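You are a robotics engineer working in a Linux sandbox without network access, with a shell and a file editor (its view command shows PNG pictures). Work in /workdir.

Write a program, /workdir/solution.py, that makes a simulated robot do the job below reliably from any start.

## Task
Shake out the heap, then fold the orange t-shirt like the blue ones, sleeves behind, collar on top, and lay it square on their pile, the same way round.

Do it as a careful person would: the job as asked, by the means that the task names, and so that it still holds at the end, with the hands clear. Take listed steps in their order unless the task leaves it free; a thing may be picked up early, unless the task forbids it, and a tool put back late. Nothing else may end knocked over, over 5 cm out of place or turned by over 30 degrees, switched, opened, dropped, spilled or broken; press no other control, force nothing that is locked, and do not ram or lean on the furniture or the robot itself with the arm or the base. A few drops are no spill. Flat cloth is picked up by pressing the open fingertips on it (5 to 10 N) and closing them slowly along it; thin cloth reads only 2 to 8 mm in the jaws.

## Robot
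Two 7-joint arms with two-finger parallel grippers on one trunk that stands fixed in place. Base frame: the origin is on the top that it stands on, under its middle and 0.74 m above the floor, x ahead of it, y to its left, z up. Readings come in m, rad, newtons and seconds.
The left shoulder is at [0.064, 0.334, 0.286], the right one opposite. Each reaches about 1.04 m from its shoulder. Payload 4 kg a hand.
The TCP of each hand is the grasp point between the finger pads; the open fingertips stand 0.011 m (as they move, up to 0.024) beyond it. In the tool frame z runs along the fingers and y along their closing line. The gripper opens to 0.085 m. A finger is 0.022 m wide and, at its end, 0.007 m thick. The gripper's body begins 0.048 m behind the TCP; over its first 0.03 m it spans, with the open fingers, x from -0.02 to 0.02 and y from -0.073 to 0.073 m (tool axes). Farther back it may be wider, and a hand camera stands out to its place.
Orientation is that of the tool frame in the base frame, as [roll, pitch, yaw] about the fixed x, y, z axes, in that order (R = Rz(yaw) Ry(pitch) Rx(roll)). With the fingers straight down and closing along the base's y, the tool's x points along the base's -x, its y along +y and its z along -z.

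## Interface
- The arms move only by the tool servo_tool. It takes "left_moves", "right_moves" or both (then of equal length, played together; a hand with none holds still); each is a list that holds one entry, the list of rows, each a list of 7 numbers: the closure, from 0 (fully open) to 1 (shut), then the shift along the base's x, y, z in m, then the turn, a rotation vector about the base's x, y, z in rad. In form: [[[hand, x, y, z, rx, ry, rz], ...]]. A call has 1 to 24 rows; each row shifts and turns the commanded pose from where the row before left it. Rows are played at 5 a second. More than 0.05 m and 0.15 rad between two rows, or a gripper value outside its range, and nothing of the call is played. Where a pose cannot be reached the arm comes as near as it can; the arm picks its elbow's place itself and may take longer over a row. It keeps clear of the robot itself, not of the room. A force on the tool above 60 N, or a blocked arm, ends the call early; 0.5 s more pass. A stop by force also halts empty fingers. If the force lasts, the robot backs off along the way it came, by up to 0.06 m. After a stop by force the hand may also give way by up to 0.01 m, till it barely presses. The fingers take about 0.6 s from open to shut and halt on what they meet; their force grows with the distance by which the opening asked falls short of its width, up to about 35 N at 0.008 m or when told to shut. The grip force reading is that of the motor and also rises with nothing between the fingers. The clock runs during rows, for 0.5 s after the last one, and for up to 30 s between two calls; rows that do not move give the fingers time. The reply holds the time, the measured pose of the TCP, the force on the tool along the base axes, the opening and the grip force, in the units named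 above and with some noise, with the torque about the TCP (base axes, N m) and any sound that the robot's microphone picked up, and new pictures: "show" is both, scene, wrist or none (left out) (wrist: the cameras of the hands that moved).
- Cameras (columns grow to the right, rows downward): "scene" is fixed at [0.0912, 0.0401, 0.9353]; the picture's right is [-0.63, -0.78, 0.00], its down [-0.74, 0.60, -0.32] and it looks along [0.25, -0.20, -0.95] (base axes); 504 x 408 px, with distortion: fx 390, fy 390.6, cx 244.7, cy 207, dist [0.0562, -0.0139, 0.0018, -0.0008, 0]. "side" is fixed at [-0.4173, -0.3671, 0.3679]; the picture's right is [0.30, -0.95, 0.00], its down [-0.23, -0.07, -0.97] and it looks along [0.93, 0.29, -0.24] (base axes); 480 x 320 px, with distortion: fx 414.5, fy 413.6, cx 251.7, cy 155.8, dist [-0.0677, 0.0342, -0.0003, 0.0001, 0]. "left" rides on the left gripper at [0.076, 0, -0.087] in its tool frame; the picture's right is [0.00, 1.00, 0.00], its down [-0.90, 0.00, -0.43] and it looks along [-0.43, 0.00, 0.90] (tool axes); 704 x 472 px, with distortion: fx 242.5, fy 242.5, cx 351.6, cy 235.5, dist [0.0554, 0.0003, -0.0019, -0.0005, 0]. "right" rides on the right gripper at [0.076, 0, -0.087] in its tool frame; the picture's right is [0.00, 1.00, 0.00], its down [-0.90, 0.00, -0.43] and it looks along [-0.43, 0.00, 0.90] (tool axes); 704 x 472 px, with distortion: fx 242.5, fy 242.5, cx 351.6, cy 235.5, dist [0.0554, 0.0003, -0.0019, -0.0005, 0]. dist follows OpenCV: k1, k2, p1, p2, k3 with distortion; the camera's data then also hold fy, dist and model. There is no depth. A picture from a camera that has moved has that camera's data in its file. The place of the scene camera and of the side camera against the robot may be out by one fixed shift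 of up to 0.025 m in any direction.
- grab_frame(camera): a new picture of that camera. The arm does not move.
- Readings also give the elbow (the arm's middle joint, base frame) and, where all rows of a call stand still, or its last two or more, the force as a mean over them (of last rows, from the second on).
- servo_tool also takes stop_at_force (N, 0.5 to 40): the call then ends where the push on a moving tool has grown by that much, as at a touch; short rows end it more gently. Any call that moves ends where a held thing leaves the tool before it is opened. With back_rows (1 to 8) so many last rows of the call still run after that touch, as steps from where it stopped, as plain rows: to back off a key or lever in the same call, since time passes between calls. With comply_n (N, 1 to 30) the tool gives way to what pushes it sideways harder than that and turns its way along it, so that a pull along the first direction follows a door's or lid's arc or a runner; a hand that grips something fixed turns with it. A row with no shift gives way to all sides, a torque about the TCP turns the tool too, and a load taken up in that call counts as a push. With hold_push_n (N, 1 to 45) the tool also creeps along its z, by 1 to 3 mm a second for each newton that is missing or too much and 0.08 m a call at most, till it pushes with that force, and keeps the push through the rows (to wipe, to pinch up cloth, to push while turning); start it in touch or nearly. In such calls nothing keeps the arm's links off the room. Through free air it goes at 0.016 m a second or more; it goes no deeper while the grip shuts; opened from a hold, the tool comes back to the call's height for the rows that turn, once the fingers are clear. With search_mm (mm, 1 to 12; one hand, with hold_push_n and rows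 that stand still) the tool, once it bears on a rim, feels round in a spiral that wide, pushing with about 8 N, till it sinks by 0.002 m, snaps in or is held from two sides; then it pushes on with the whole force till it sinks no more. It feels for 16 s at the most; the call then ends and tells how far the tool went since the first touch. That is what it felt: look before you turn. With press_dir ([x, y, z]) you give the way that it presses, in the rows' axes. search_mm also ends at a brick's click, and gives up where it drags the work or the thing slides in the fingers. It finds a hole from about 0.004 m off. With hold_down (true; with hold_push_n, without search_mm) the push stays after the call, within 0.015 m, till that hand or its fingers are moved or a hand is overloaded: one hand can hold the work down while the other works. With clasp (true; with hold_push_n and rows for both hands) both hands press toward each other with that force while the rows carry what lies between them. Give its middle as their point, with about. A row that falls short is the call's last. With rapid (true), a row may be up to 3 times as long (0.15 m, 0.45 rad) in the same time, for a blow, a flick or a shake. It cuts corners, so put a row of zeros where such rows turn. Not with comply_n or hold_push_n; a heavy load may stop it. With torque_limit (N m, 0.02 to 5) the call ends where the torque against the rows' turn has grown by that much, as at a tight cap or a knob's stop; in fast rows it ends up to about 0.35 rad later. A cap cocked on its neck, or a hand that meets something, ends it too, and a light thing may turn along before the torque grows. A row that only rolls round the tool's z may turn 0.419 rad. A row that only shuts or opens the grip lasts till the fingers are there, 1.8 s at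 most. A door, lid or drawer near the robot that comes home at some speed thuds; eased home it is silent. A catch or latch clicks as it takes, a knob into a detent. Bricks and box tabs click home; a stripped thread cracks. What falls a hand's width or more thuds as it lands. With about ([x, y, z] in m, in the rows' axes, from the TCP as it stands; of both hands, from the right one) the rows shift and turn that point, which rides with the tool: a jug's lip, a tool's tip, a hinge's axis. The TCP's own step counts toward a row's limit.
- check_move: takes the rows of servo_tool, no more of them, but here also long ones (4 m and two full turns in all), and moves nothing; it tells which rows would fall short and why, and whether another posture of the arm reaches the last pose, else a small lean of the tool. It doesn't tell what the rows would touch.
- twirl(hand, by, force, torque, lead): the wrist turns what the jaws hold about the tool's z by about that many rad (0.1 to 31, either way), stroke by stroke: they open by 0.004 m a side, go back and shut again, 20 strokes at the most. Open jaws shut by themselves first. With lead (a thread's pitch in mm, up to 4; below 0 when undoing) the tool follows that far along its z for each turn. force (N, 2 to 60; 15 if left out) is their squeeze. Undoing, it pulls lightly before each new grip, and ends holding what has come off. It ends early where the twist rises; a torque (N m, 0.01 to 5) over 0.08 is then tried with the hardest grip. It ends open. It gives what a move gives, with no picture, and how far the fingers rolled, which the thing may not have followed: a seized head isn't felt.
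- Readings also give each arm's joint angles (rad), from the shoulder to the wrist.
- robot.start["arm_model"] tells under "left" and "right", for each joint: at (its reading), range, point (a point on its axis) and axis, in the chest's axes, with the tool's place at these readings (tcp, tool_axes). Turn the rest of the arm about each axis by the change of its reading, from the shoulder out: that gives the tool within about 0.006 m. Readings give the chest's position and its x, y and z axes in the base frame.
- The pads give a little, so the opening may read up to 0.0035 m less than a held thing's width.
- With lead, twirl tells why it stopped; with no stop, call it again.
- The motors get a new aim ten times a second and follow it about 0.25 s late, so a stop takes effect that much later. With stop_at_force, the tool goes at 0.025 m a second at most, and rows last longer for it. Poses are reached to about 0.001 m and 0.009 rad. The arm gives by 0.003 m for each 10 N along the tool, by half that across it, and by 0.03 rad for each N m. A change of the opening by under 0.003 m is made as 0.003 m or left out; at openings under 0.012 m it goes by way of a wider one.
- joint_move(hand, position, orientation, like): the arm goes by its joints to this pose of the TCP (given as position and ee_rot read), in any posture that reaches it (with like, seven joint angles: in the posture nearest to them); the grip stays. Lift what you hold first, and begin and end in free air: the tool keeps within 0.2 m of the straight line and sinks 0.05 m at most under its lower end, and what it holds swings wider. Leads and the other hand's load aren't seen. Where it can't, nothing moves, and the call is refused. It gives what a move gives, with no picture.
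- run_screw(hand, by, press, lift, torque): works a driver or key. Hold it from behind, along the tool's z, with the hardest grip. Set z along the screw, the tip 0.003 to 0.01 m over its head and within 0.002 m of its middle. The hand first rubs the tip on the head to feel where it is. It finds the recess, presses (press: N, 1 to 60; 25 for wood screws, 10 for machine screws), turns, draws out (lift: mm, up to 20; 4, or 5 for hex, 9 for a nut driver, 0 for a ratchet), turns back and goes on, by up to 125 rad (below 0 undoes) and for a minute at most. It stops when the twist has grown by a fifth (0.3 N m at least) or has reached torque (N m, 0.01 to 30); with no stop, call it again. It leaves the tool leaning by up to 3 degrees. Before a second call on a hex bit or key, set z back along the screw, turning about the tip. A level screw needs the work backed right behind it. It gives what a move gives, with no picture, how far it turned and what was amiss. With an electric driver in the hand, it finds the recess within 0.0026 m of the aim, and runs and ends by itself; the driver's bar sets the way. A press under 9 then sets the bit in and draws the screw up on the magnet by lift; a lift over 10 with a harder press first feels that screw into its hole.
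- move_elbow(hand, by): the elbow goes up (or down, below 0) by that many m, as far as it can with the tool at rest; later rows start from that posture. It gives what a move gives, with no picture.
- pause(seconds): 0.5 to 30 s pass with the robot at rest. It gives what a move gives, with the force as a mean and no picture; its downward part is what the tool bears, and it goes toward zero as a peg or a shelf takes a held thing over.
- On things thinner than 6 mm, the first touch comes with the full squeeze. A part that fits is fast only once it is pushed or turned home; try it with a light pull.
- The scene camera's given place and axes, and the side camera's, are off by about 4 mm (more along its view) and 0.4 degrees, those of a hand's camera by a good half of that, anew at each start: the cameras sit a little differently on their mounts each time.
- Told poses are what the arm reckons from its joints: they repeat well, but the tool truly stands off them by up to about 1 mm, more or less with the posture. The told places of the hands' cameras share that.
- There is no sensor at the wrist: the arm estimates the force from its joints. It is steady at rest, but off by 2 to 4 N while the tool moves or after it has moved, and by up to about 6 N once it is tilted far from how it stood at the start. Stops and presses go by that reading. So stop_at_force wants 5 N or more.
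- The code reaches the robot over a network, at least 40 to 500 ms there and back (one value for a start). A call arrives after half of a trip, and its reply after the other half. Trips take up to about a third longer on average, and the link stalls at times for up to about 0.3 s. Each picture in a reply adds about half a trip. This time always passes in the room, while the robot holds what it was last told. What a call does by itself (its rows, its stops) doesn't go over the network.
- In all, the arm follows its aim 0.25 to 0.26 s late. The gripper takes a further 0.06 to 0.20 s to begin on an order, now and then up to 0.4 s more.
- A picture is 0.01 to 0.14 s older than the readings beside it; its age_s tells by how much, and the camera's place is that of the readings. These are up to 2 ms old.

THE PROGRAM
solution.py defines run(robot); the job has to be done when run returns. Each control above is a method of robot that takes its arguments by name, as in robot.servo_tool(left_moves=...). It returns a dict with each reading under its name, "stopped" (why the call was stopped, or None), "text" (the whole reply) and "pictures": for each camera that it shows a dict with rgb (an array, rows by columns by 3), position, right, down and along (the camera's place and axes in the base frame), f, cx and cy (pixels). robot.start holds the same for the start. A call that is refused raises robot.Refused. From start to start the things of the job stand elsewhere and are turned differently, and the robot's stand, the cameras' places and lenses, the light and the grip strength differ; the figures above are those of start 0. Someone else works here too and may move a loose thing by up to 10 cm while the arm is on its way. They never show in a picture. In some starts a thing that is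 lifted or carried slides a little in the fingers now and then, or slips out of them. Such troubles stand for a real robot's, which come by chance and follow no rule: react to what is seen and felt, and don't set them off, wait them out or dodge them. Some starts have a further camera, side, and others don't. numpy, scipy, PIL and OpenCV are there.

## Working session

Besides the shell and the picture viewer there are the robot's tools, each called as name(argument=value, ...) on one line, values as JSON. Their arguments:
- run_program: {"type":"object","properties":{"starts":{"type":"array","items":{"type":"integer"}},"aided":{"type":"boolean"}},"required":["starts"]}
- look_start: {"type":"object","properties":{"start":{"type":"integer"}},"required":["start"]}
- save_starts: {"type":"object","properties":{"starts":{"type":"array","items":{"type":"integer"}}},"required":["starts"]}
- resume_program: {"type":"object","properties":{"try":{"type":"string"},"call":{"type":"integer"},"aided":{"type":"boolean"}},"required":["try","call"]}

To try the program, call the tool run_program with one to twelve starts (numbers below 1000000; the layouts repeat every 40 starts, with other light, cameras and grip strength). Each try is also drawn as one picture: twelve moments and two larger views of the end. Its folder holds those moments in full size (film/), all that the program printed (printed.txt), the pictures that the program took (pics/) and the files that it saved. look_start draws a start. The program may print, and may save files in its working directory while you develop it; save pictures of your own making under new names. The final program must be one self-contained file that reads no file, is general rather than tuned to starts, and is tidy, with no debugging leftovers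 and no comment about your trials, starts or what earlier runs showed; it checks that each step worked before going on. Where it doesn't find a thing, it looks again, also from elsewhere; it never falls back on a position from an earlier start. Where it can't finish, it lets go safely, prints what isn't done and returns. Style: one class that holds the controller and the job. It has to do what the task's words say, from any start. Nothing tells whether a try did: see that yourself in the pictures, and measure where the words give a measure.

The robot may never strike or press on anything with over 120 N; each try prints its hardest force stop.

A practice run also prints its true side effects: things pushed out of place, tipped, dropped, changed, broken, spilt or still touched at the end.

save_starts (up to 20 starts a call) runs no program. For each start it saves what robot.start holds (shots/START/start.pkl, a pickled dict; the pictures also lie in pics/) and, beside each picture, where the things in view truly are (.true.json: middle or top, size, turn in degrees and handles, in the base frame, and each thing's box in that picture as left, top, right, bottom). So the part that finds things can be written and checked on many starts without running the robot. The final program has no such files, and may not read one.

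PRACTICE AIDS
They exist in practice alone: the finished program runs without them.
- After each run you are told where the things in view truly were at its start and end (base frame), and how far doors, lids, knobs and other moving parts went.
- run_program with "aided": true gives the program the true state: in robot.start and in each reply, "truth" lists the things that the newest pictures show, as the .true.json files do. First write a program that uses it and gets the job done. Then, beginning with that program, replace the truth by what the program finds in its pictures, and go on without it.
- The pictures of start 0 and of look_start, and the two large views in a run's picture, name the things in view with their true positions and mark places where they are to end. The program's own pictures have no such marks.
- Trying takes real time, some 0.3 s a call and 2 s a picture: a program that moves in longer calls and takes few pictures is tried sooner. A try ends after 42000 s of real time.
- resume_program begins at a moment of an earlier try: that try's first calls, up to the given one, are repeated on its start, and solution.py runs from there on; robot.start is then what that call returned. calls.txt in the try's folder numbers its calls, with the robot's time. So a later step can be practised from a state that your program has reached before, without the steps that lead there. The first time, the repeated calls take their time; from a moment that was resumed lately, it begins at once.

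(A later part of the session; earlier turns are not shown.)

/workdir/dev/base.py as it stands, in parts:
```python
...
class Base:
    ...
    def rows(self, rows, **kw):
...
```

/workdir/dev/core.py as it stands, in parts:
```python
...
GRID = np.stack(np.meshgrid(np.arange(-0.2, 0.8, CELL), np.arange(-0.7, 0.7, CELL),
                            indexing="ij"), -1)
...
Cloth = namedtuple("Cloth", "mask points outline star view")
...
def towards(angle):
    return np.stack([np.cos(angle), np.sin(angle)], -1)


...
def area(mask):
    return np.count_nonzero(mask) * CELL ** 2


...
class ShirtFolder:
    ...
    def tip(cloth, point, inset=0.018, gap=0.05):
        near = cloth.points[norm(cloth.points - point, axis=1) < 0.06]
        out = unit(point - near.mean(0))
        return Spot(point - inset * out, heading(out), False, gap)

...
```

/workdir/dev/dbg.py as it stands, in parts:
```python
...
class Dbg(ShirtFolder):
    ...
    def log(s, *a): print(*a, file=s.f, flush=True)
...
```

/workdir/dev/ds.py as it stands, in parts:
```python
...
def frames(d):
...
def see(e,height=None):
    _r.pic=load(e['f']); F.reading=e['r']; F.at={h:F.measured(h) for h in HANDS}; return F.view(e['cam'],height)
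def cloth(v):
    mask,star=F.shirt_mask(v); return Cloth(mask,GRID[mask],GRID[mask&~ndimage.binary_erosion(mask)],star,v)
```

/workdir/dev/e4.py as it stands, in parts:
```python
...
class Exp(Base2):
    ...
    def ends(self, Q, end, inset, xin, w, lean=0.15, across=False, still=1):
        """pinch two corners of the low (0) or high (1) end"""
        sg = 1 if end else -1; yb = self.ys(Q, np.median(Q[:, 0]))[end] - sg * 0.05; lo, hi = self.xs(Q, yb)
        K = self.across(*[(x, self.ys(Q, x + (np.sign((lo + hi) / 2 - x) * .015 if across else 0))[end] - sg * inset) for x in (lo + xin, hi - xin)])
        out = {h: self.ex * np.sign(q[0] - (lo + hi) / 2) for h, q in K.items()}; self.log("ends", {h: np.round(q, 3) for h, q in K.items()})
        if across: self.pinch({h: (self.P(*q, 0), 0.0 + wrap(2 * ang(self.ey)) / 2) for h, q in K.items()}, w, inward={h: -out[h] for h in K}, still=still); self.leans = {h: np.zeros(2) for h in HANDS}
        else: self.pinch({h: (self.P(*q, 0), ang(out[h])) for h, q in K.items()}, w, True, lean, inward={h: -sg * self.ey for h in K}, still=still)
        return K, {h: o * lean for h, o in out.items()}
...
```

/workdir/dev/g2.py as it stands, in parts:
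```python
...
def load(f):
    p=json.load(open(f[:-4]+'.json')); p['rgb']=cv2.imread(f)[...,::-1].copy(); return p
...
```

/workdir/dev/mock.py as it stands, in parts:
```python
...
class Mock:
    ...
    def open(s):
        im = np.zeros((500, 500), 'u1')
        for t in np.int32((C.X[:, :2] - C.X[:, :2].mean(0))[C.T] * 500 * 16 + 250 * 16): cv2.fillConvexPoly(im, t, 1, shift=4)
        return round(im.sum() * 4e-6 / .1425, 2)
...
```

View /workdir/v/a.png

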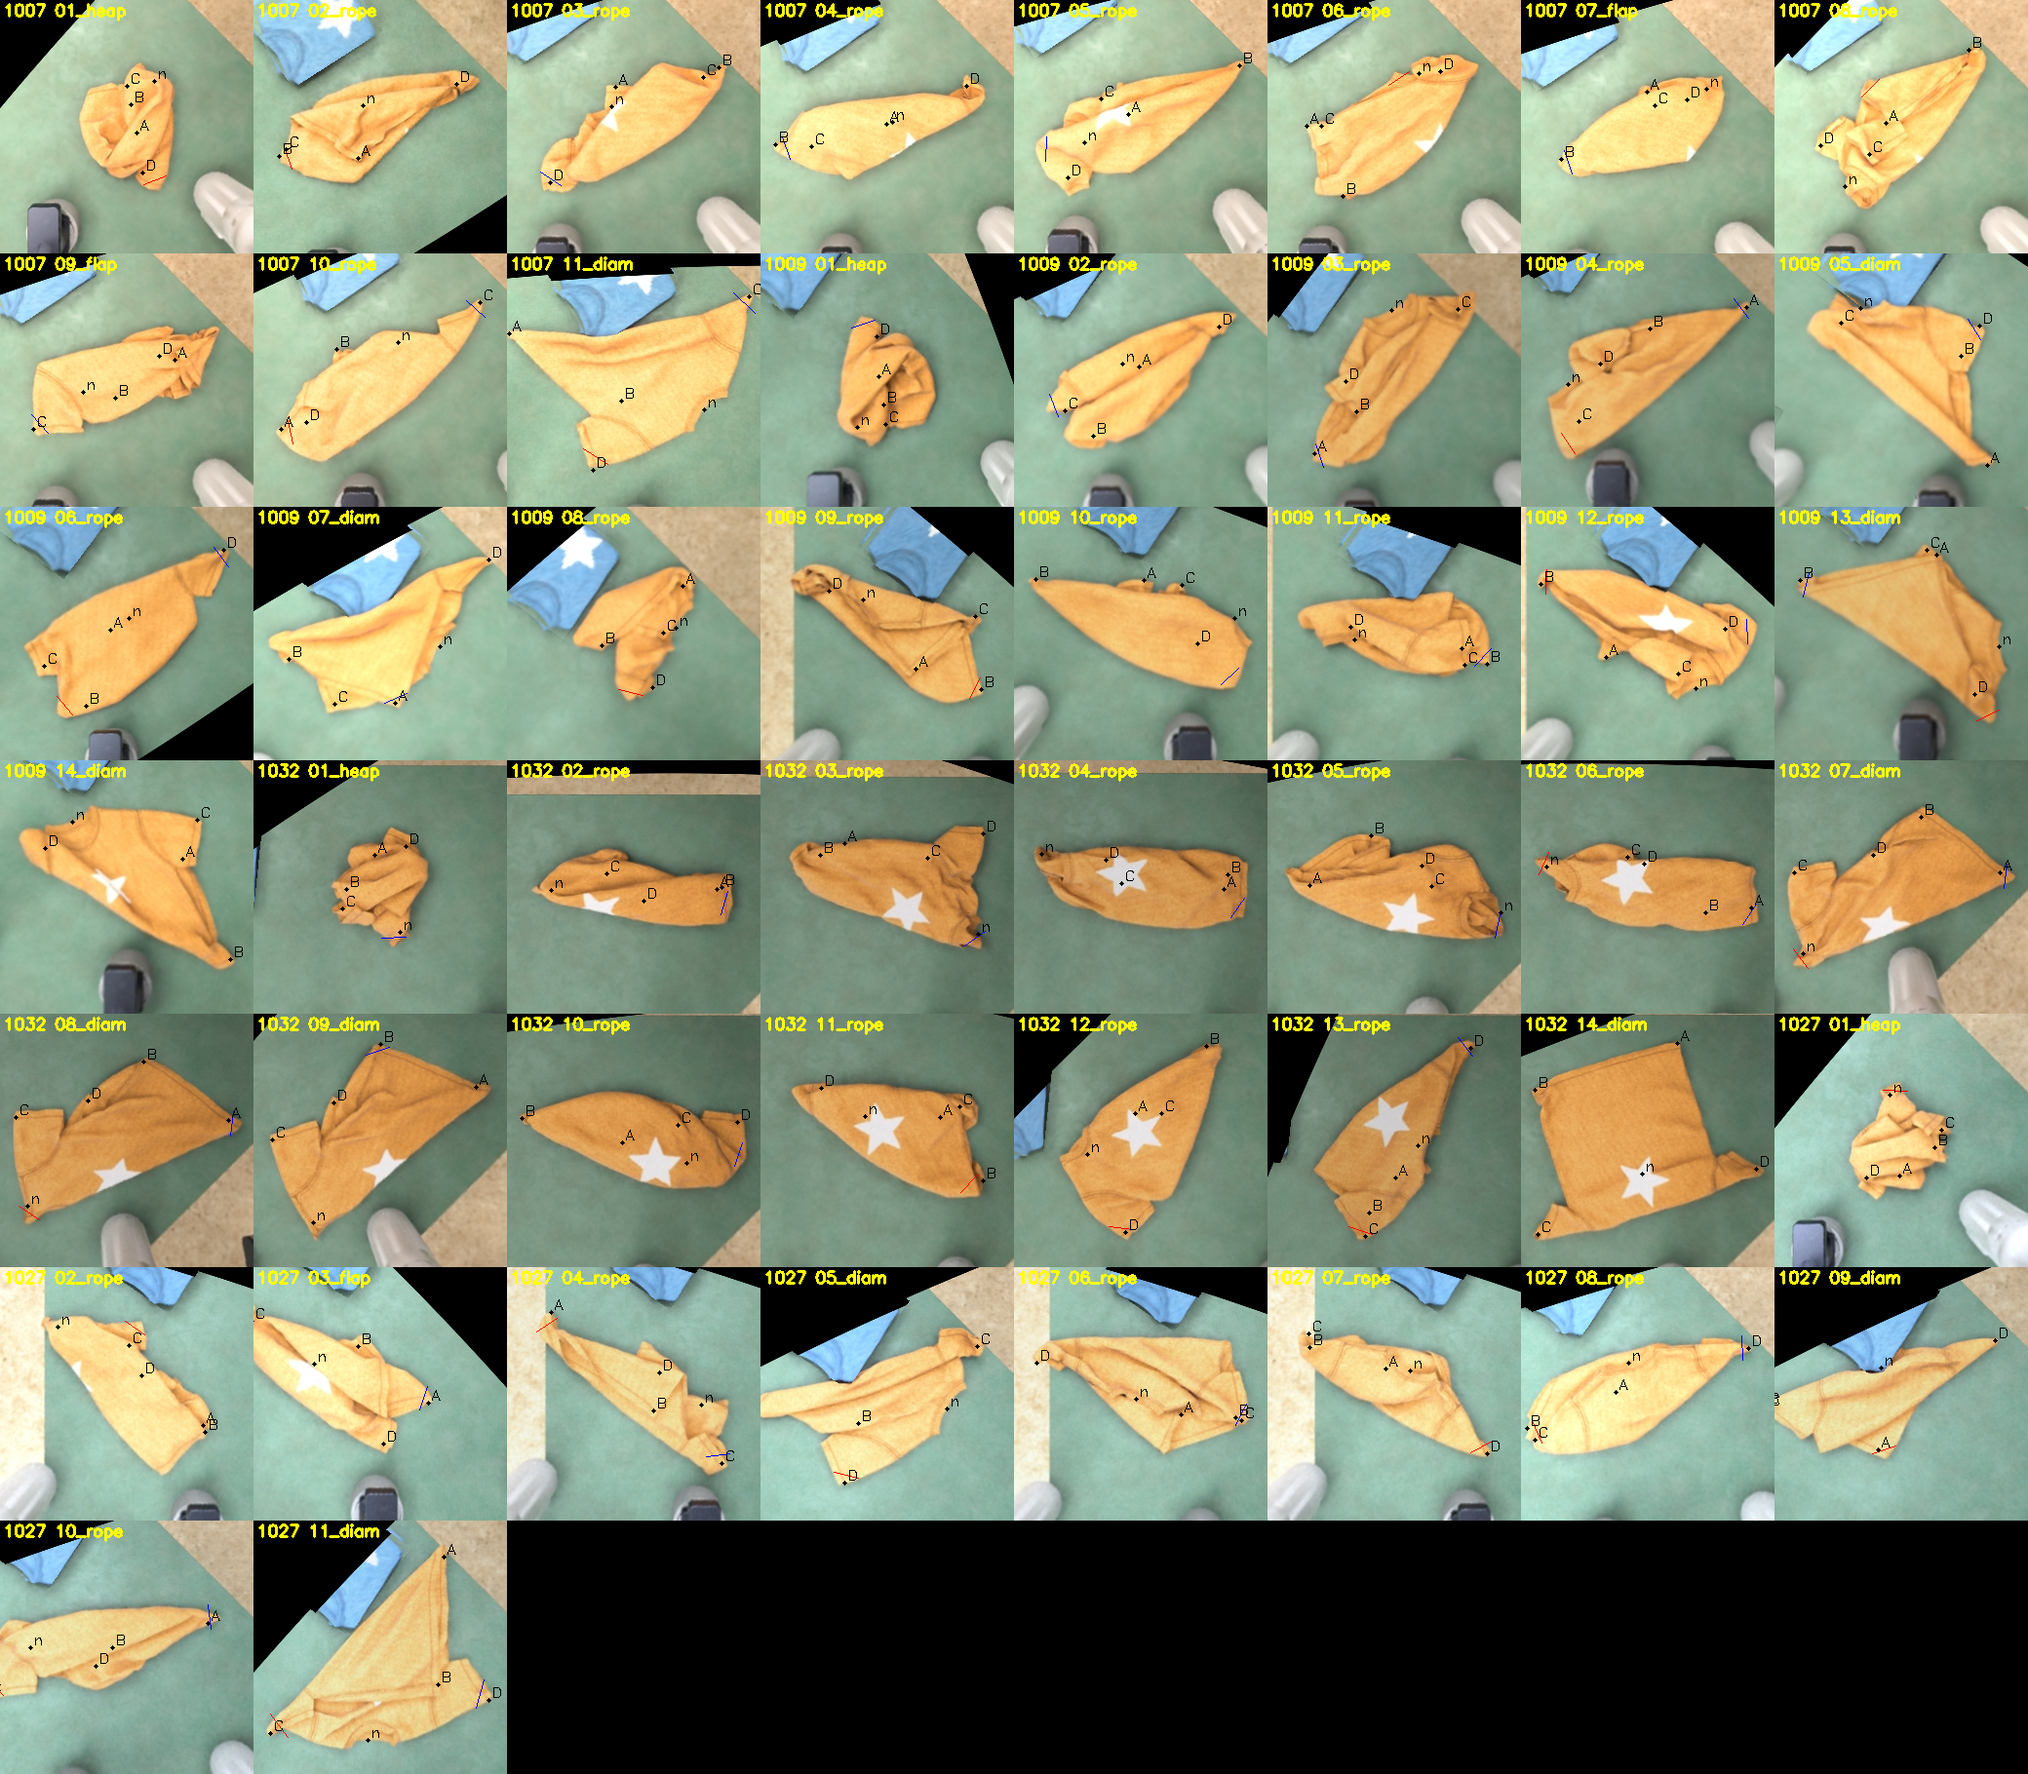

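```bash
cd /workdir/dev; cat v3.py v4.py; grep -n "stopped\|short row\|SHORT\|ALARM\|REFUSED\|route cost\|logger" ../runs/011_start*/log.txt | cut -c1-260
```

```text
from ds import *
T=[];D=[]
for d in sorted(glob.glob(f'/workdir/runs/{sys.argv[1]}_start*')):
    s=d.split('start')[1]; E=frames(d); log=open(d+'/log.txt').read()
    for e in E:
        if e['tag'] not in('diam','sleeves','flat','swap'): continue
        pre=log[:log.index(f"#{e['n']}] looked")]; m=re.findall(r"\(\[(\S+), (\S+)\], (-?\d+), (-?\d)\)",pre)[-1]; drag=towards(np.radians(int(m[2])))
        v=see(e); c=cloth(v)
        D.append(dict(s=s,n=e['n'],tag=e['tag'],drag=drag,mask=c.mask,star=c.star,rgb=v.rgb,seen=v.seen,view=v._replace(warmth=v.warmth.astype('f2'))._asdict(),truth=e['truth'],pile=F.pile,edge=F.edge_distance.astype('f2')))
pickle.dump(D,open(f'/workdir/dev/looks{sys.argv[1]}.pkl','wb'))
from ds import *
T=[]
for run in sys.argv[1:]:
  for e in pickle.load(open(f'/workdir/dev/looks{run}.pkl','rb')):
    mask=e['mask']; c=Cloth(mask,GRID[mask],GRID[mask&~ndimage.binary_erosion(mask)],e['star'],View(**e['view'])); F.pile=e['pile']; F.edge_distance=e['edge'].astype(float)
    sh=F.recognise(c,e['drag']); o=e['rgb'][::-1,::-1,::-1].copy()
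    for p in c.outline: o[px(p)[::-1]]=255
    for k,col in ((sh.corners,(0,0,255)),(sh.cuffs,(255,0,0))):
        for i,p in enumerate(k or []):
            if p is not None: cv2.circle(o,px(p),8,col,1+i)
    t=e['truth']
    if t:
        for i,q in enumerate(t['own_corners']): cv2.putText(o,'ABCD'[i],tuple(np.add(px(q[:2]),(-4,4))),0,.45,(0,0,0),1)
        cv2.putText(o,'n',tuple(np.add(px(t['neck'][:2]),(-4,4))),0,.45,(0,0,0),1)
    m=np.clip(px(c.points.mean(0)),160,(540,340)); o=o[m[1]-160:m[1]+160,m[0]-160:m[0]+160].copy()
    cv2.arrowedLine(o,(290,290),tuple(np.int32((290,290)-25*e['drag'][::-1])),(255,255,255),1)
    cv2.putText(o,f"{e['s']} {e['tag']} m{sh.match:.2f} {sh.face_up} a{area(mask):.3f}",(3,16),0,.55,(0,255,255),2); T.append(o)
cv2.imwrite('/workdir/v/a.png',mont(T,7,.88))
../runs/011_start1004/log.txt:96:    short row: right 3 (row 3: the arm would meet the robot's body; short by 0.004 m and 0.0 rad) [1.487, 0.546, -0.131, 2.429, -0.037, 0.26, 2.489]
../runs/011_start1004/log.txt:99:    stopped: stopped in row 15 (right hand): the held thing left the tool; the commanded pose is now th [[0.1, 0.1, -1.0], [0.3, 0.5, -1.0]]
../runs/011_start1004/log.txt:100:[437s 7169 #189] SETBACK stopped in row 15 (right hand): the held thing left the tool; the commanded pose l [0.438, -0.128, 0.152] F[0.1, 0.1, -1.0] w0.0032 r [0.156, -0.244, 0.152] F[0.3, 0.5, -1.0] w0.0
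../runs/011_start1009/log.txt:121:    route cost 473.1
../runs/011_start1009/log.txt:122:    route cost 18.4
../runs/011_start1009/log.txt:123:    route cost 174.6
../runs/011_start1009/log.txt:124:    route cost 1090.0
../runs/011_start1009/log.txt:125:    route cost 816.6
../runs/011_start1009/log.txt:126:    route cost 2401.1
../runs/011_start1010/log.txt:105:    short row: right 1 (row 1: joint 6 at its end (1 is at the shoulder); short by 0.006 m and 0.0 rad) [0.646, 0.866, -0.127, 0.133, -0.002, 2.056, -0.853]
../runs/011_start1010/log.txt:106:    short row: right 2 (row 2: joint 6 at its end (1 is at the shoulder); short by 0.008 m and 0.0 rad) [0.646, 0.873, -0.155, 0.126, 0.024, 2.058, -0.855]
../runs/011_start1014/log.txt:161:    stopped: stopped in row 8 (left hand): the arm was blocked; the commanded pose is now the measured  [[10.1, -5.2, 9.0], [-1.8, -0.4, 2.9]]
../runs/011_start1014/log.txt:162:    SHORT right 0.008 0.03 [ 0.36 -0.5   0.33  0.    0.    0.    0.08] [0.372, 0.103, 0.988, 1.723, -0.08, 1.381, 0.649]
../runs/011_start1032/log.txt:102:    route cost 18.1
../runs/011_start1036/log.txt:83:    route cost 78.6
../runs/011_start1036/log.txt:84:    route cost 144.0
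../runs/011_start1036/log.txt:85:    route cost 55.6
../runs/011_start1036/log.txt:86:    route cost 37.8
../runs/011_start1036/log.txt:87:    route cost 29.9
../runs/011_start1036/log.txt:88:    route cost 29.3
../runs/011_start1036/log.txt:89:    route cost 78.6
../runs/011_start1036/log.txt:90:    route cost 167.8
../runs/011_start1036/log.txt:91:    route cost 64.2
../runs/011_start1036/log.txt:92:    route cost 37.8
../runs/011_start1036/log.txt:93:    route cost 33.2
../runs/011_start1036/log.txt:94:    route cost 31.5
../runs/011_start1036/log.txt:95:    route cost 78.6
../runs/011_start1036/log.txt:96:    route cost 144.0
../runs/011_start1036/log.txt:97:    route cost 55.6
../runs/011_start1036/log.txt:98:    route cost 37.8
../runs/011_start1036/log.txt:99:    route cost 29.9
../runs/011_start1036/log.txt:100:    route cost 29.3
../runs/011_start1036/log.txt:101:    route cost 78.6
../runs/011_start1036/log.txt:102:    route cost 167.8
../runs/011_start1036/log.txt:103:    route cost 64.2
../runs/011_start1036/log.txt:104:    route cost 37.8
../runs/011_start1036/log.txt:105:    route cost 33.2
../runs/011_start1036/log.txt:106:    route cost 31.5
../runs/011_start1036/log.txt:107:    route cost 78.6
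../runs/011_start1036/log.txt:108:    route cost 144.0
../runs/011_start1036/log.txt:109:    route cost 55.6
../runs/011_start1036/log.txt:110:    route cost 37.8
../runs/011_start1036/log.txt:111:    route cost 29.9
../runs/011_start1036/log.txt:112:    route cost 29.3
../runs/011_start1036/log.txt:113:    route cost 78.6
../runs/011_start1036/log.txt:114:    route cost 167.8
../runs/011_start1036/log.txt:115:    route cost 64.2
../runs/011_start1036/log.txt:116:    route cost 37.8
../runs/011_start1036/log.txt:117:    route cost 33.2
../runs/011_start1036/log.txt:118:    route cost 31.5
```

```bash
cd /workdir/dev; export OMP_NUM_THREADS=1; (python3 v3.py 010 &  python3 v3.py 011; wait); sed -i 's/  for e in pickle.load(open(f.\/workdir\/dev\/looks{run}.pkl.,.rb.)):/&\n    if e["tag"]!="diam": continue/' v4.py; python3 v4.py 009 010 011; sed -n 116,132p ../runs/011_start1009/log.txt | cut -c1-200; sed -n 76,84p ../runs/011_start1036/log.txt | cut -c1-200;  sed -n 118,124p ../runs/011_start1036/log.txt | cut -c1-200
```

```text
   truth {'own_corners': [[0.351, -0.032, 0.013], [0.3, 0.248, 0.005], [0.361, -0.013, 0.001], [0.066, -0.111, 0.005]], 'neck': [0.164, -0.161, 0.002], 'lies_open': 0.48, 'top_z': 0.035} area 0.071 st
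   shape 0.89 None corners False cuffs False
   offers [('rope', 200), ('rope', 202), ('rope', 212), ('rope', 226), ('rope', 241), ('diam', 140)] diameter 0.49
   plan 4.9 (1.9s) [[0.024, -0.137], [0.29, 0.235]] {'l': [0.02, -0.14, 0.03, 0.43, -0.11, -0.05], 'r': [0.29, 0.23, 0.03, 1.32, 0.0, 0.0]} ([0.18, 0.02], 150, -1)
  LAY diam 4.9 ([0.18, 0.02], 150, -1)
    route cost 473.1
    route cost 18.4
    route cost 174.6
    route cost 1090.0
    route cost 816.6
    route cost 2401.1
    joint_move left [ 1.5  0.5 -0.4  1.7  0.3  1.1 -2.4] -> [ 1.7  0.4  0.   1.7  0.1  1.1 -2.2] 1.9
    joint_move right [ 1.   0.7 -0.4  1.2  0.3  1.2 -0. ] -> [ 1.1  0.7 -0.   1.2  0.   1.2  0.2] 1.7
[521s 7975 #234] pinched l [0.022, -0.138, 0.026] F[0.8, 0.1, -1.2] w0.0031 r [0.29, 0.234, 0.025] F[0.6, -0.2, 1.0] w0.0031
    move_elbow right [ 0.7 -0.3  0.5  1.9  0.2  1.3 -2.3] -> [ 0.7 -0.3  0.5  1.9  0.2  1.3 -2.3] 1.0
[534s 8235 #241] stretched 0.458 -> 0.500 l [0.56, 0.091, 0.349] F[-1.2, -1.9, -1.0] w0.0031 r [0.31, -0.341, 0.35] F[0.9, 1.5, 2.4] w0.0031
    joint_move right [-0.9  0.1 -0.4  1.7  0.1  1.4  0.5] -> [-0.5  0.1 -0.   1.7  0.   1.4  0.5] 2.0
    joint_move right [-1.2 -0.6 -0.5  1.6 -0.3  2.1  1.1] -> [ 0.4 -0.4 -0.   1.6  0.   1.9  0. ] 5.0
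[363s 6419 #145] looked diam l [0.36, 0.499, 0.33] F[-0.6, 0.3, 0.4] w0.0852 r [0.2, -0.27, 0.463] F[0.7, -2.0, -0.1] w0.0847
   truth {'own_corners': [[0.194, -0.557, 0.007], [0.275, -0.281, 0.006], [0.005, -0.079, 0.024], [0.377, -0.319, 0.005]], 'neck': [0.209, -0.125, 0.002], 'lies_open': 0.56, 'top_z': 0.033} area 0.083
   shape 0.92 None corners False cuffs True
   offers [('rope', 200), ('rope', 206), ('rope', 210), ('rope', 215), ('rope', 226), ('diam', 140), ('sleeves', 45)] diameter 0.525
   plan 3.6 (2.6s) [[0.004, -0.084], [0.353, -0.324]] {'l': [0.0, -0.09, 0.03, -1.11, 0.05, -0.11], 'r': [0.35, -0.32, 0.03, -0.27, 0.0, -0.0]} ([0.33, -0.04], 52, 1)
  LAY sleeves 3.6 ([0.33, -0.04], 52, 1)
    route cost 78.6
    route cost 144.0
    route cost 31.5
    joint_move left [ 1.2  0.6 -0.8  1.7  0.3  1.3 -0.9] -> [ 1.6  0.4 -0.1  1.7 -0.1  1.2 -0.5] 2.7
[383s 6941 #153] pinched l [0.004, -0.086, 0.026] F[-0.2, -0.6, 0.3] w0.0036 r [0.353, -0.324, 0.026] F[-0.8, -0.7, 1.3] w0.0036
[388s 7299 #156] stretched 0.422 -> 0.440 l [-0.041, -0.164, 0.38] F[-0.1, -0.6, 0.9] w0.0036 r [0.308, -0.432, 0.379] F[-0.4, 1.0, -0.2] w0.0036
    joint_move left [ 0.1  0.1  0.6  1.7 -0.1  1.4  0.6] -> [-0.4  0.1  0.1  1.7 -0.   1.4  0.5] 2.7
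[404s 7801 #163] looked sleeves l [0.36, 0.501, 0.331] F[1.1, 0.3, 0.8] w0.0847 r [0.239, -0.158, 0.463] F[1.5, 0.1, -1.1] w0.0847
   truth {'own_corners': [[0.264, -0.388, 0.005], [0.048, -0.175, 0.001], [0.155, 0.099, 0.016], [0.525, -0.183, 0.004]], 'neck': [0.275, -0.113, 0.002], 'lies_open': 0.71, 'top_z': 0.029} area 0.103 
```

View /workdir/v/a.png

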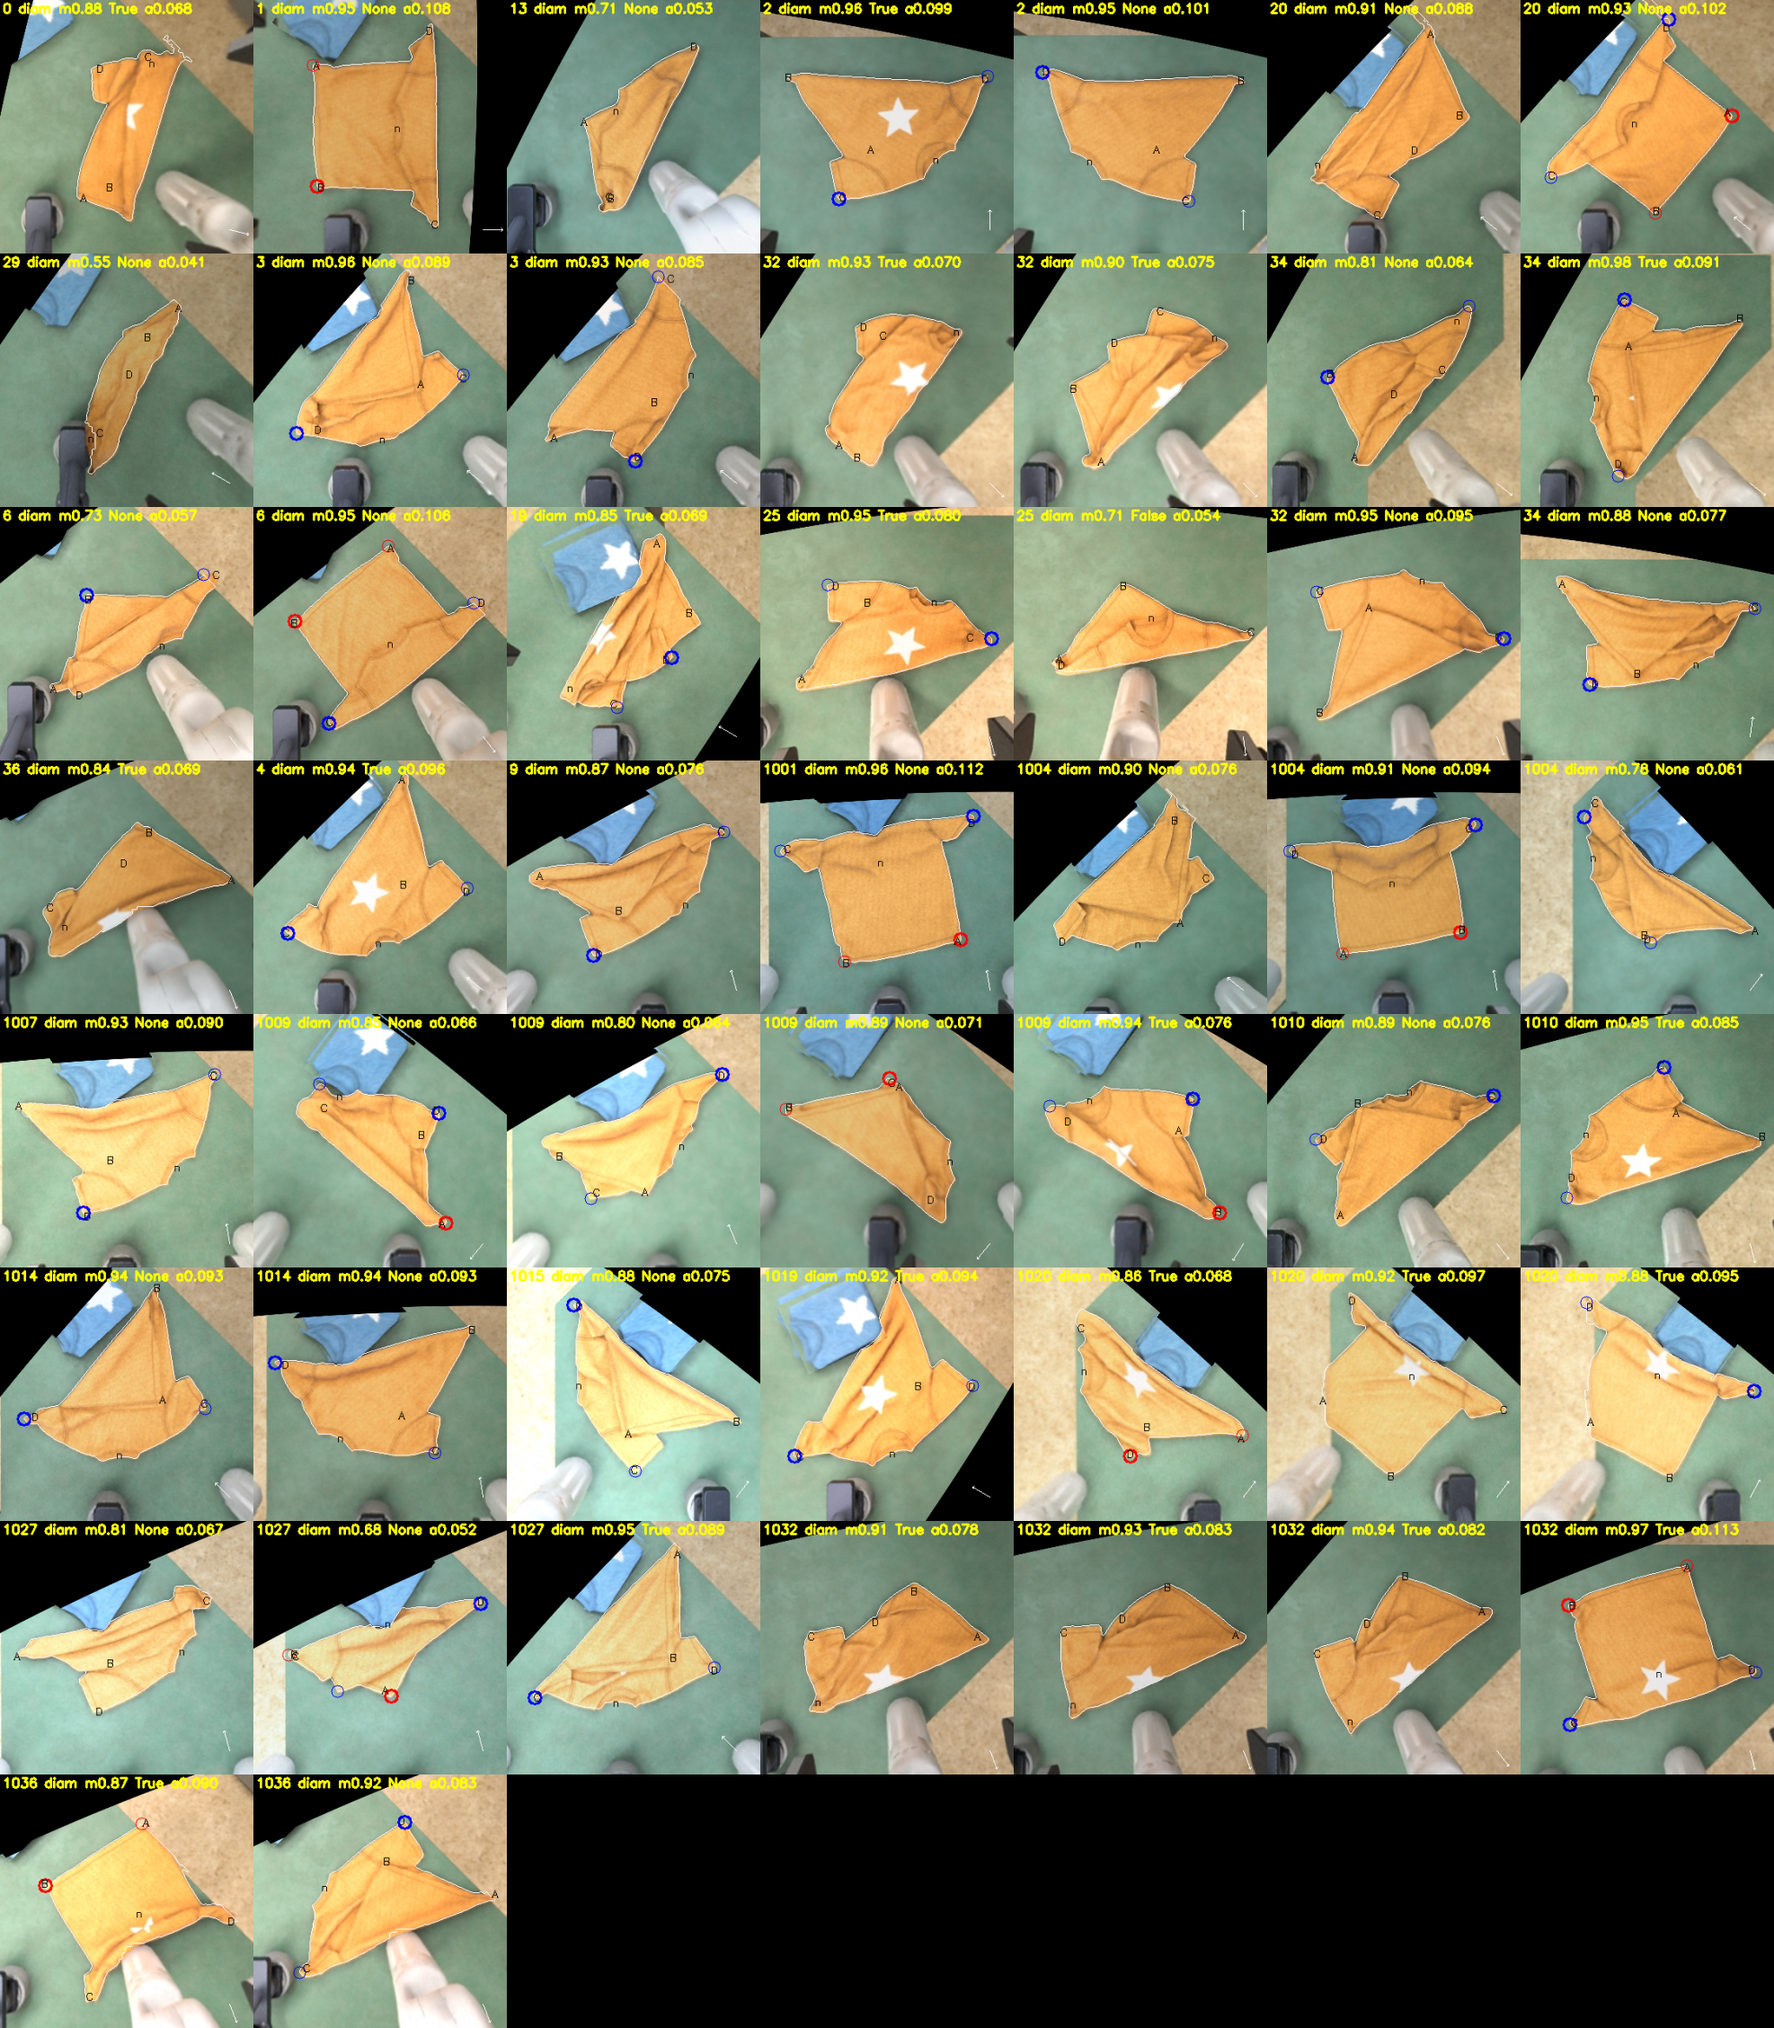

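```bash
cd /workdir/dev; cat r3.py | head -40; cat > r7.py <<'E'
from ds import *
import ast
R_=[]
for d in sorted(sum((glob.glob(f'/workdir/runs/{r}_start*') for r in sys.argv[1:]),[])):
    s=d.split('/')[-1].replace('_start','/'); log=open(d+'/log.txt').read()
    try: E=frames(d)
    except Exception as x: print('skip',s,x); continue
    for e in E:
        if e['tag'] not in('rope','flap','heap','again'): continue
        pre=log[:log.index(f"#{e['n']}] looked")]; m=re.findall(r"LAY \w+ \S+ \(\[(\S+), (\S+)\], (-?\d+), (-?\d)\)",pre)
        v=see(e); c=cloth(v); m=m[-1] if m and e['tag'] in('rope','flap') else None
        R_.append(dict(s=s,n=e['n'],tag=e['tag'],mask=c.mask,star=c.star,rgb=v.rgb,truth=e['truth'],end=m and np.array([float(m[0]),float(m[1])]),drag=m and towards(np.radians(int(m[2])))))
pickle.dump(R_,open('ropes_'+'_'.join(sys.argv[1:])+'.pkl','wb')); print(len(R_))
E
export OMP_NUM_THREADS=1; (python3 r7.py 009 010 & python3 r7.py 011; wait)
```

```text
from ds import *
D=[]
for d in sorted(glob.glob('/workdir/runs/009_start*')+glob.glob('/workdir/runs/010_start*')):
    E=frames(d); log=open(d+'/log.txt').read()
    for e in E:
        if e['tag'] not in('heap','rope'): continue
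        pre=log[:log.index(f"#{e['n']}] looked")]; m=re.findall(r"\(\[(\S+), (\S+)\], (-?\d+), (-?\d)\)",pre)
        v=see(e); c=cloth(v)
        D.append(dict(s=d.split('/')[-1].replace('_start',' '),tag=e['tag'],end=np.array(m[-1][:2],float) if m else None,mask=c.mask,rgb=v.rgb,truth=e['truth']))
pickle.dump(D,open('ropes.pkl','wb'))
91
324
```

```bash
cd /workdir/dev; cat > r8.py <<'E'
from ds import *
R_=pickle.load(open('ropes_009_010.pkl','rb'))+pickle.load(open('ropes_011.pkl','rb')); rows=[]
for e in R_:
    if e['tag'] not in('rope','flap'): continue
    mask=e['mask']; c=Cloth(mask,GRID[mask],GRID[mask&~ndimage.binary_erosion(mask)],e['star'],None); t=e['truth']; P=np.array(t['own_corners']+[t['neck']])[:,:2]
    tips=F.tips(c,e['end']); first=F.tips(c,tips[0])[0]; ends=first,F.tips(c,first)[0]
    def who(p):
        sp=F.tip(c,p); d=norm(P-sp.point,axis=1); return ''.join('ABCDn'[i]+f'{d[i]*100:.0f}' for i in np.argsort(d) if d[i]<.06) or '-'
    def w(p): return area(norm(c.points-p,axis=1)<.04)/(np.pi*.04**2)
    rows.append((round(norm(ends[0]-ends[1]),3),e['s'],e['n'],who(ends[0]),who(ends[1]),round(w(ends[0]),2),round(w(ends[1]),2),round(area(mask),3)))
for r in sorted(rows): print(*r)
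E
python3 r8.py | awk '{printf "%-62s", $0; if (NR%3==0) print ""}'
```

```text
Traceback (most recent call last):
  File "/workdir/dev/r8.py", line 6, in <module>
    tips=F.tips(c,e['end']); first=F.tips(c,tips[0])[0]; ends=first,F.tips(c,first)[0]
  File "/workdir/dev/core.py", line 1216, in tips
    for point in points[np.argsort(-norm(points - origin, axis=1))]:
                                         ~~~~~~~^~~~~~~~
TypeError: unsupported operand type(s) for -: 'float' and 'NoneType'
```

```bash
cd /workdir/dev; python3 - <<'E'
import pickle,re,numpy as np
R=pickle.load(open('ropes_009_010.pkl','rb'))
for e in R:
    if e['tag']=='rope' and e['end'] is None:
        log=open('/workdir/runs/'+e['s'].replace('/','_start')+'/log.txt').read(); m=re.findall(r"\(\[(\S+), (\S+)\], (-?\d+), (-?\d)\)",log[:log.index(f"#{e['n']}] looked")])[-1]
        e['end']=np.array(m[:2],float); a=np.radians(int(m[2])); e['drag']=np.array([np.cos(a),np.sin(a)])
R=[e for e in R if e['tag']!='again']; pickle.dump(R,open('ropes_009_010.pkl','wb')); print(len(R))
E
python3 r8.py | awk '{printf "%-56s", $0; if (NR%3==0) print ""}'
```

```text
145
0.261 011/1001 213 n4 A4 0.31 0.31 0.034                0.286 011/1015 44 n3 D4 0.21 0.2 0.031                  0.295 011/1009 138 A2 D5 0.39 0.33 0.037                
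0.353 011/1036 29 n2 A2B4 0.37 0.39 0.044               0.363 010/25 153 - D1 0.31 0.28 0.046                   0.363 011/1001 228 - C2n5 0.27 0.44 0.045               
0.37 010/36 30 n3 A3B5 0.24 0.4 0.045                   0.371 009/3 29 D3 B2C5 0.32 0.33 0.05                   0.374 011/1036 74 A1 C1n5 0.25 0.35 0.038               
0.376 011/1007 106 n2 B2 0.27 0.3 0.043                 0.381 010/17 44 B1A3 n4 0.24 0.45 0.047                 0.385 010/9 153 B1 D5 0.37 0.35 0.043                   
0.387 010/14 31 n2 B2 0.27 0.36 0.049                   0.388 010/34 44 B4A4 C0 0.32 0.19 0.054                 0.39 009/20 30 n2 A1 0.2 0.36 0.051                     
0.393 010/4 149 D5 B4 0.33 0.39 0.042                   0.393 011/1020 32 n3 A1B5 0.4 0.31 0.04                 0.397 009/0 300 A3 C1 0.37 0.36 0.047                   
0.4 010/19 74 A1B3 n4 0.32 0.37 0.041                   0.401 010/10 33 n3 - 0.29 0.39 0.058                    0.401 010/4 31 n1 B1A1 0.25 0.29 0.05                   
0.404 011/1004 32 n2 A2B2 0.2 0.33 0.046                0.404 011/1009 186 - B2C4A4 0.3 0.26 0.047              0.406 010/32 30 n1 A1B1 0.27 0.31 0.053                 
0.407 009/32 36 n1 A2B2 0.24 0.4 0.047                  0.407 011/1014 31 n2 A2B5 0.25 0.34 0.054               0.408 009/34 44 B2A3 n2 0.37 0.26 0.055                 
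0.409 011/1007 120 B1 n4 0.28 0.37 0.054                0.41 011/1010 33 n6 A2 0.4 0.31 0.052                   0.411 010/17 59 - B2 0.28 0.4 0.06                      
0.411 010/9 139 D4 B4 0.28 0.3 0.049                    0.411 011/1027 31 n2 A1B2 0.22 0.35 0.054               0.411 011/1032 34 n2 A3B3 0.21 0.44 0.042               
0.412 009/39 43 C3 A2 0.34 0.31 0.049                   0.412 010/4 60 - A1 0.36 0.27 0.054                     0.412 010/9 192 A3 n2C4 0.35 0.42 0.058                 
0.414 010/19 45 B1A1 n2 0.23 0.32 0.048                 0.415 009/29 29 n2 A1 0.28 0.27 0.05                    0.415 011/1036 59 - A2 0.26 0.35 0.048                  
0.416 009/0 261 n3 A2B6 0.23 0.44 0.053                 0.416 009/12 101 D4 C2 0.33 0.31 0.043                  0.416 010/32 59 n0 B2A3 0.25 0.32 0.053                 
0.416 011/1015 30 - C1B5 0.17 0.33 0.047                0.416 011/1015 59 D4 B1C4 0.39 0.27 0.042               0.417 009/32 56 B1A3 n2 0.3 0.34 0.061                  
0.418 009/0 238 n1 A2B4 0.21 0.45 0.045                 0.418 009/0 324 A3 n4 0.26 0.39 0.049                   0.418 009/34 30 n1 B2A3 0.24 0.44 0.05                  
0.419 009/0 363 C5n5 - 0.3 0.32 0.042                   0.419 011/1007 91 D6 B5 0.27 0.29 0.055                 0.42 009/0 348 A4 n3 0.24 0.43 0.051                    
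0.42 009/2 26 n2 B1A5 0.2 0.3 0.053                     0.42 011/1020 46 D2 C3 0.28 0.37 0.053                  0.421 010/32 44 A0B2 n1 0.3 0.27 0.045                  
0.421 010/34 29 n2 A3B6 0.25 0.38 0.048                 0.422 010/17 31 n1 B1A3 0.24 0.29 0.053                 0.422 010/4 163 B3 - 0.26 0.42 0.062                    
0.424 009/0 285 n3 A3 0.29 0.31 0.055                   0.424 010/9 207 n4 A3 0.24 0.31 0.055                   0.425 010/19 59 n2 B3A3 0.26 0.39 0.045                 
0.426 011/1020 61 C1 A2D5 0.28 0.31 0.045               0.429 010/32 179 C3 A2 0.23 0.31 0.056                  0.43 011/1007 135 - C2 0.22 0.31 0.052                  
0.431 011/1009 30 D2 C2 0.21 0.25 0.054                 0.432 011/1019 32 n2 B2A4 0.3 0.36 0.049                0.433 009/12 60 D3 B2C3 0.2 0.32 0.049                  
0.434 009/34 58 n4 A2 0.24 0.3 0.051                    0.435 009/32 104 n1 A3B4 0.23 0.32 0.051                0.435 010/25 56 A2 - 0.27 0.39 0.055                    
0.435 011/1032 49 B5 n1 0.35 0.24 0.064                 0.436 009/6 30 D3 B4 0.22 0.29 0.062                    0.439 011/1007 32 D3 C2B2 0.22 0.29 0.049               
0.439 011/1007 61 D2 B3C5 0.34 0.31 0.044               0.44 009/3 138 D2 C0B6 0.31 0.27 0.065                  0.44 009/3 167 D2 C1 0.3 0.28 0.063                     
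0.44 010/19 31 n5 - 0.13 0.37 0.055                     0.441 011/1001 32 D3 B4 0.21 0.33 0.073                 0.442 009/13 47 D3 B3C3 0.22 0.39 0.06                  
0.442 011/1032 190 D4 B2 0.27 0.34 0.059                0.443 009/1 28 D3 B1 0.19 0.31 0.07                     0.443 009/39 30 D3 C2 0.23 0.32 0.067                   
0.443 010/4 46 A1B1 n1 0.24 0.29 0.056                  0.443 011/1019 48 B4A5 n3 0.27 0.29 0.052               0.444 011/1032 207 B1 D1 0.27 0.36 0.068                
0.445 009/13 61 B2C3 D2 0.34 0.29 0.057                 0.445 009/3 104 D2 C1B2 0.28 0.31 0.064                 0.446 010/36 45 A1 - 0.21 0.39 0.048                    
0.447 010/1 99 C1 A1 0.22 0.32 0.059                    0.448 010/34 192 B5 D2 0.22 0.3 0.064                   0.448 010/36 60 - A2 0.25 0.35 0.056                    
0.448 011/1007 47 B1C3 D0 0.2 0.32 0.047                0.448 011/1036 44 A1 - 0.22 0.29 0.047                  0.449 010/34 220 B1 D6 0.28 0.39 0.061                  
0.449 011/1032 64 n0 A4 0.26 0.37 0.059                 0.45 010/1 30 D3 B2 0.21 0.28 0.066                     0.45 010/1 199 A4 C1 0.32 0.37 0.059                    
0.45 011/1020 135 B1 D1 0.26 0.27 0.058                 0.451 011/1001 47 B4 D2 0.23 0.29 0.056                 0.452 010/19 90 n4 A1 0.23 0.3 0.05                     
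0.452 010/9 30 D3 C1 0.19 0.25 0.057                    0.454 011/1027 44 C3 A2 0.25 0.29 0.057                 0.455 010/15 156 C2 A2 0.29 0.26 0.046                  
0.455 011/1004 47 C5 D1 0.21 0.29 0.058                 0.456 010/1 114 A1 C4 0.28 0.44 0.06                    0.456 010/34 205 D5 B3 0.29 0.33 0.056                  
0.458 009/12 75 B1C3 D2 0.22 0.34 0.053                 0.458 011/1007 76 B1 - 0.19 0.37 0.054                  0.458 011/1009 154 - B2 0.33 0.3 0.053                  
0.458 011/1010 142 B1 - 0.25 0.47 0.067                 0.458 011/1014 46 C1 D2 0.2 0.3 0.053                   0.459 010/15 170 A3 - 0.18 0.34 0.06                    
0.459 011/1009 44 C2 A1 0.33 0.31 0.062                 0.459 011/1009 201 B1 D5 0.26 0.41 0.062                0.46 010/14 48 B1 D1 0.23 0.25 0.054                    
0.46 011/1004 61 D1 - 0.2 0.44 0.064                    0.46 011/1027 96 D2 B1C1 0.3 0.35 0.066                 0.46 011/1027 112 C1B2 D1 0.28 0.21 0.045               
0.462 009/32 124 A3 n2 0.22 0.33 0.054                  0.462 011/1010 46 C1 A3D4 0.23 0.33 0.06                0.463 009/29 44 A1 n4 0.21 0.22 0.056                   
0.464 010/19 159 D1 C2 0.2 0.31 0.057                   0.464 011/1014 212 n2 B1 0.18 0.26 0.046                0.465 011/1032 78 A4 n3 0.24 0.31 0.065                 
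0.466 010/15 50 C2 A1D3 0.25 0.31 0.05                  0.467 011/1020 76 A1 C5 0.29 0.46 0.047                 0.468 010/1 84 D1 C1 0.23 0.32 0.057                    
0.468 010/32 164 A4 C2 0.25 0.28 0.049                  0.468 011/1004 76 B3 D2 0.3 0.32 0.059                  0.469 010/15 124 C1 D1 0.18 0.33 0.046                  
0.469 010/34 60 C1 A1 0.26 0.3 0.067                    0.469 011/1032 221 D1 C1B4 0.23 0.32 0.059              0.47 011/1004 214 A2 C2 0.22 0.35 0.058                 
0.47 011/1014 76 B2 D1 0.19 0.32 0.063                  0.471 009/6 45 C1 A1D5 0.29 0.38 0.048                  0.471 010/19 143 B2 D1 0.23 0.37 0.067                  
0.471 010/36 190 n3D4 B3 0.21 0.28 0.057                0.471 011/1019 65 - A2 0.12 0.27 0.061                  0.472 009/1 74 B1 D1 0.25 0.33 0.063                    
0.472 010/36 111 B1 D1 0.2 0.33 0.061                   0.472 011/1032 174 B1 - 0.2 0.41 0.062                  0.473 011/1014 62 D0 B2 0.27 0.3 0.064                  
0.473 011/1032 93 n1 A2 0.2 0.32 0.057                  0.474 010/19 105 A1 n2 0.17 0.43 0.062                  0.474 011/1009 170 B1 - 0.2 0.45 0.06                   
0.475 009/20 100 C2 D2A2 0.25 0.3 0.056                 0.476 011/1036 90 C1 D2 0.23 0.31 0.053                 0.477 009/12 116 C1 A2 0.25 0.3 0.058                   
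0.477 010/34 112 C2 A1 0.19 0.29 0.05                   0.478 010/1 130 C6 A1 0.22 0.3 0.052                    0.48 009/3 44 B1 D1 0.23 0.37 0.067                     
0.48 009/3 182 C1 A0 0.23 0.35 0.061                    0.48 010/9 102 C2 A1 0.25 0.37 0.06                     0.481 009/34 95 B2 D1 0.21 0.34 0.065                   
0.481 010/32 73 B2 D1 0.22 0.26 0.051                   0.481 011/1009 97 D1 B4 0.24 0.31 0.071                 0.482 009/1 43 B1 D1 0.25 0.32 0.06                     
0.482 009/20 45 A1 n3C4 0.2 0.28 0.058                  0.482 011/1001 62 D1 C2 0.27 0.32 0.055                 0.482 011/1015 75 B1 D1 0.21 0.35 0.067                 
0.484 011/1027 59 A3 C1 0.3 0.34 0.047                  0.485 009/1 88 D1 C2 0.21 0.31 0.062                    0.485 010/17 72 B1 D2 0.26 0.31 0.061                   
0.486 011/1004 111 C1 D2A2 0.21 0.28 0.067              0.486 011/1010 159 D4 B2 0.31 0.29 0.072                0.487 009/20 115 D3A4 C2 0.09 0.34 0.056                
0.487 010/19 175 C1 D2A3 0.17 0.33 0.056                0.487 010/32 194 D2 B3 0.32 0.3 0.067                   0.488 010/1 44 B1 D2 0.2 0.34 0.055                     
0.488 010/36 127 D5 B2 0.23 0.33 0.066                  0.488 011/1009 60 A1 C5 0.16 0.4 0.06                   0.49 009/6 126 D1 C2B4 0.19 0.3 0.069                   
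0.49 010/36 76 A2 - 0.21 0.33 0.056                     0.491 009/6 205 C1 A2 0.18 0.31 0.059                   0.491 011/1010 63 A2 C2 0.26 0.31 0.058                 
0.491 011/1020 149 D0 C1 0.16 0.3 0.051                 0.492 010/1 214 C2 A1 0.23 0.24 0.059                   0.492 010/9 44 C3 A1 0.29 0.3 0.057                     
0.492 011/1027 127 D1 C2B2 0.16 0.37 0.061              0.495 011/1007 150 C1 A2D4 0.2 0.32 0.057               0.496 010/15 66 A1 n5 0.23 0.39 0.056                   
0.496 010/4 75 A1 C1 0.2 0.23 0.05                      0.499 009/13 100 A2 - 0.2 0.33 0.053                    0.499 009/6 112 B1 D2 0.2 0.32 0.072                    
0.5 009/6 81 B1 D2 0.22 0.32 0.07                       0.5 011/1027 165 A1 C2 0.19 0.3 0.055                   0.501 009/2 40 B2 D1 0.23 0.31 0.071                    
0.503 010/14 100 D1 B2 0.23 0.28 0.06                   0.503 011/1036 124 A2 C2 0.23 0.34 0.058                0.505 009/2 156 D1 B2 0.25 0.26 0.064                   
0.505 010/34 76 A1 C2 0.17 0.35 0.065                   0.506 010/25 187 C2 A1D2 0.19 0.35 0.068                0.506 011/1014 227 B2 D0 0.27 0.29 0.076                
0.507 009/12 142 C1 A2 0.16 0.3 0.068                   0.512 010/25 218 B1 D1 0.17 0.34 0.075                  0.514 011/1019 81 A2 C1 0.17 0.29 0.053                 
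0.515 009/12 158 A1 C2 0.15 0.36 0.052                  0.515 009/2 141 B1 D1 0.23 0.29 0.08                    
```

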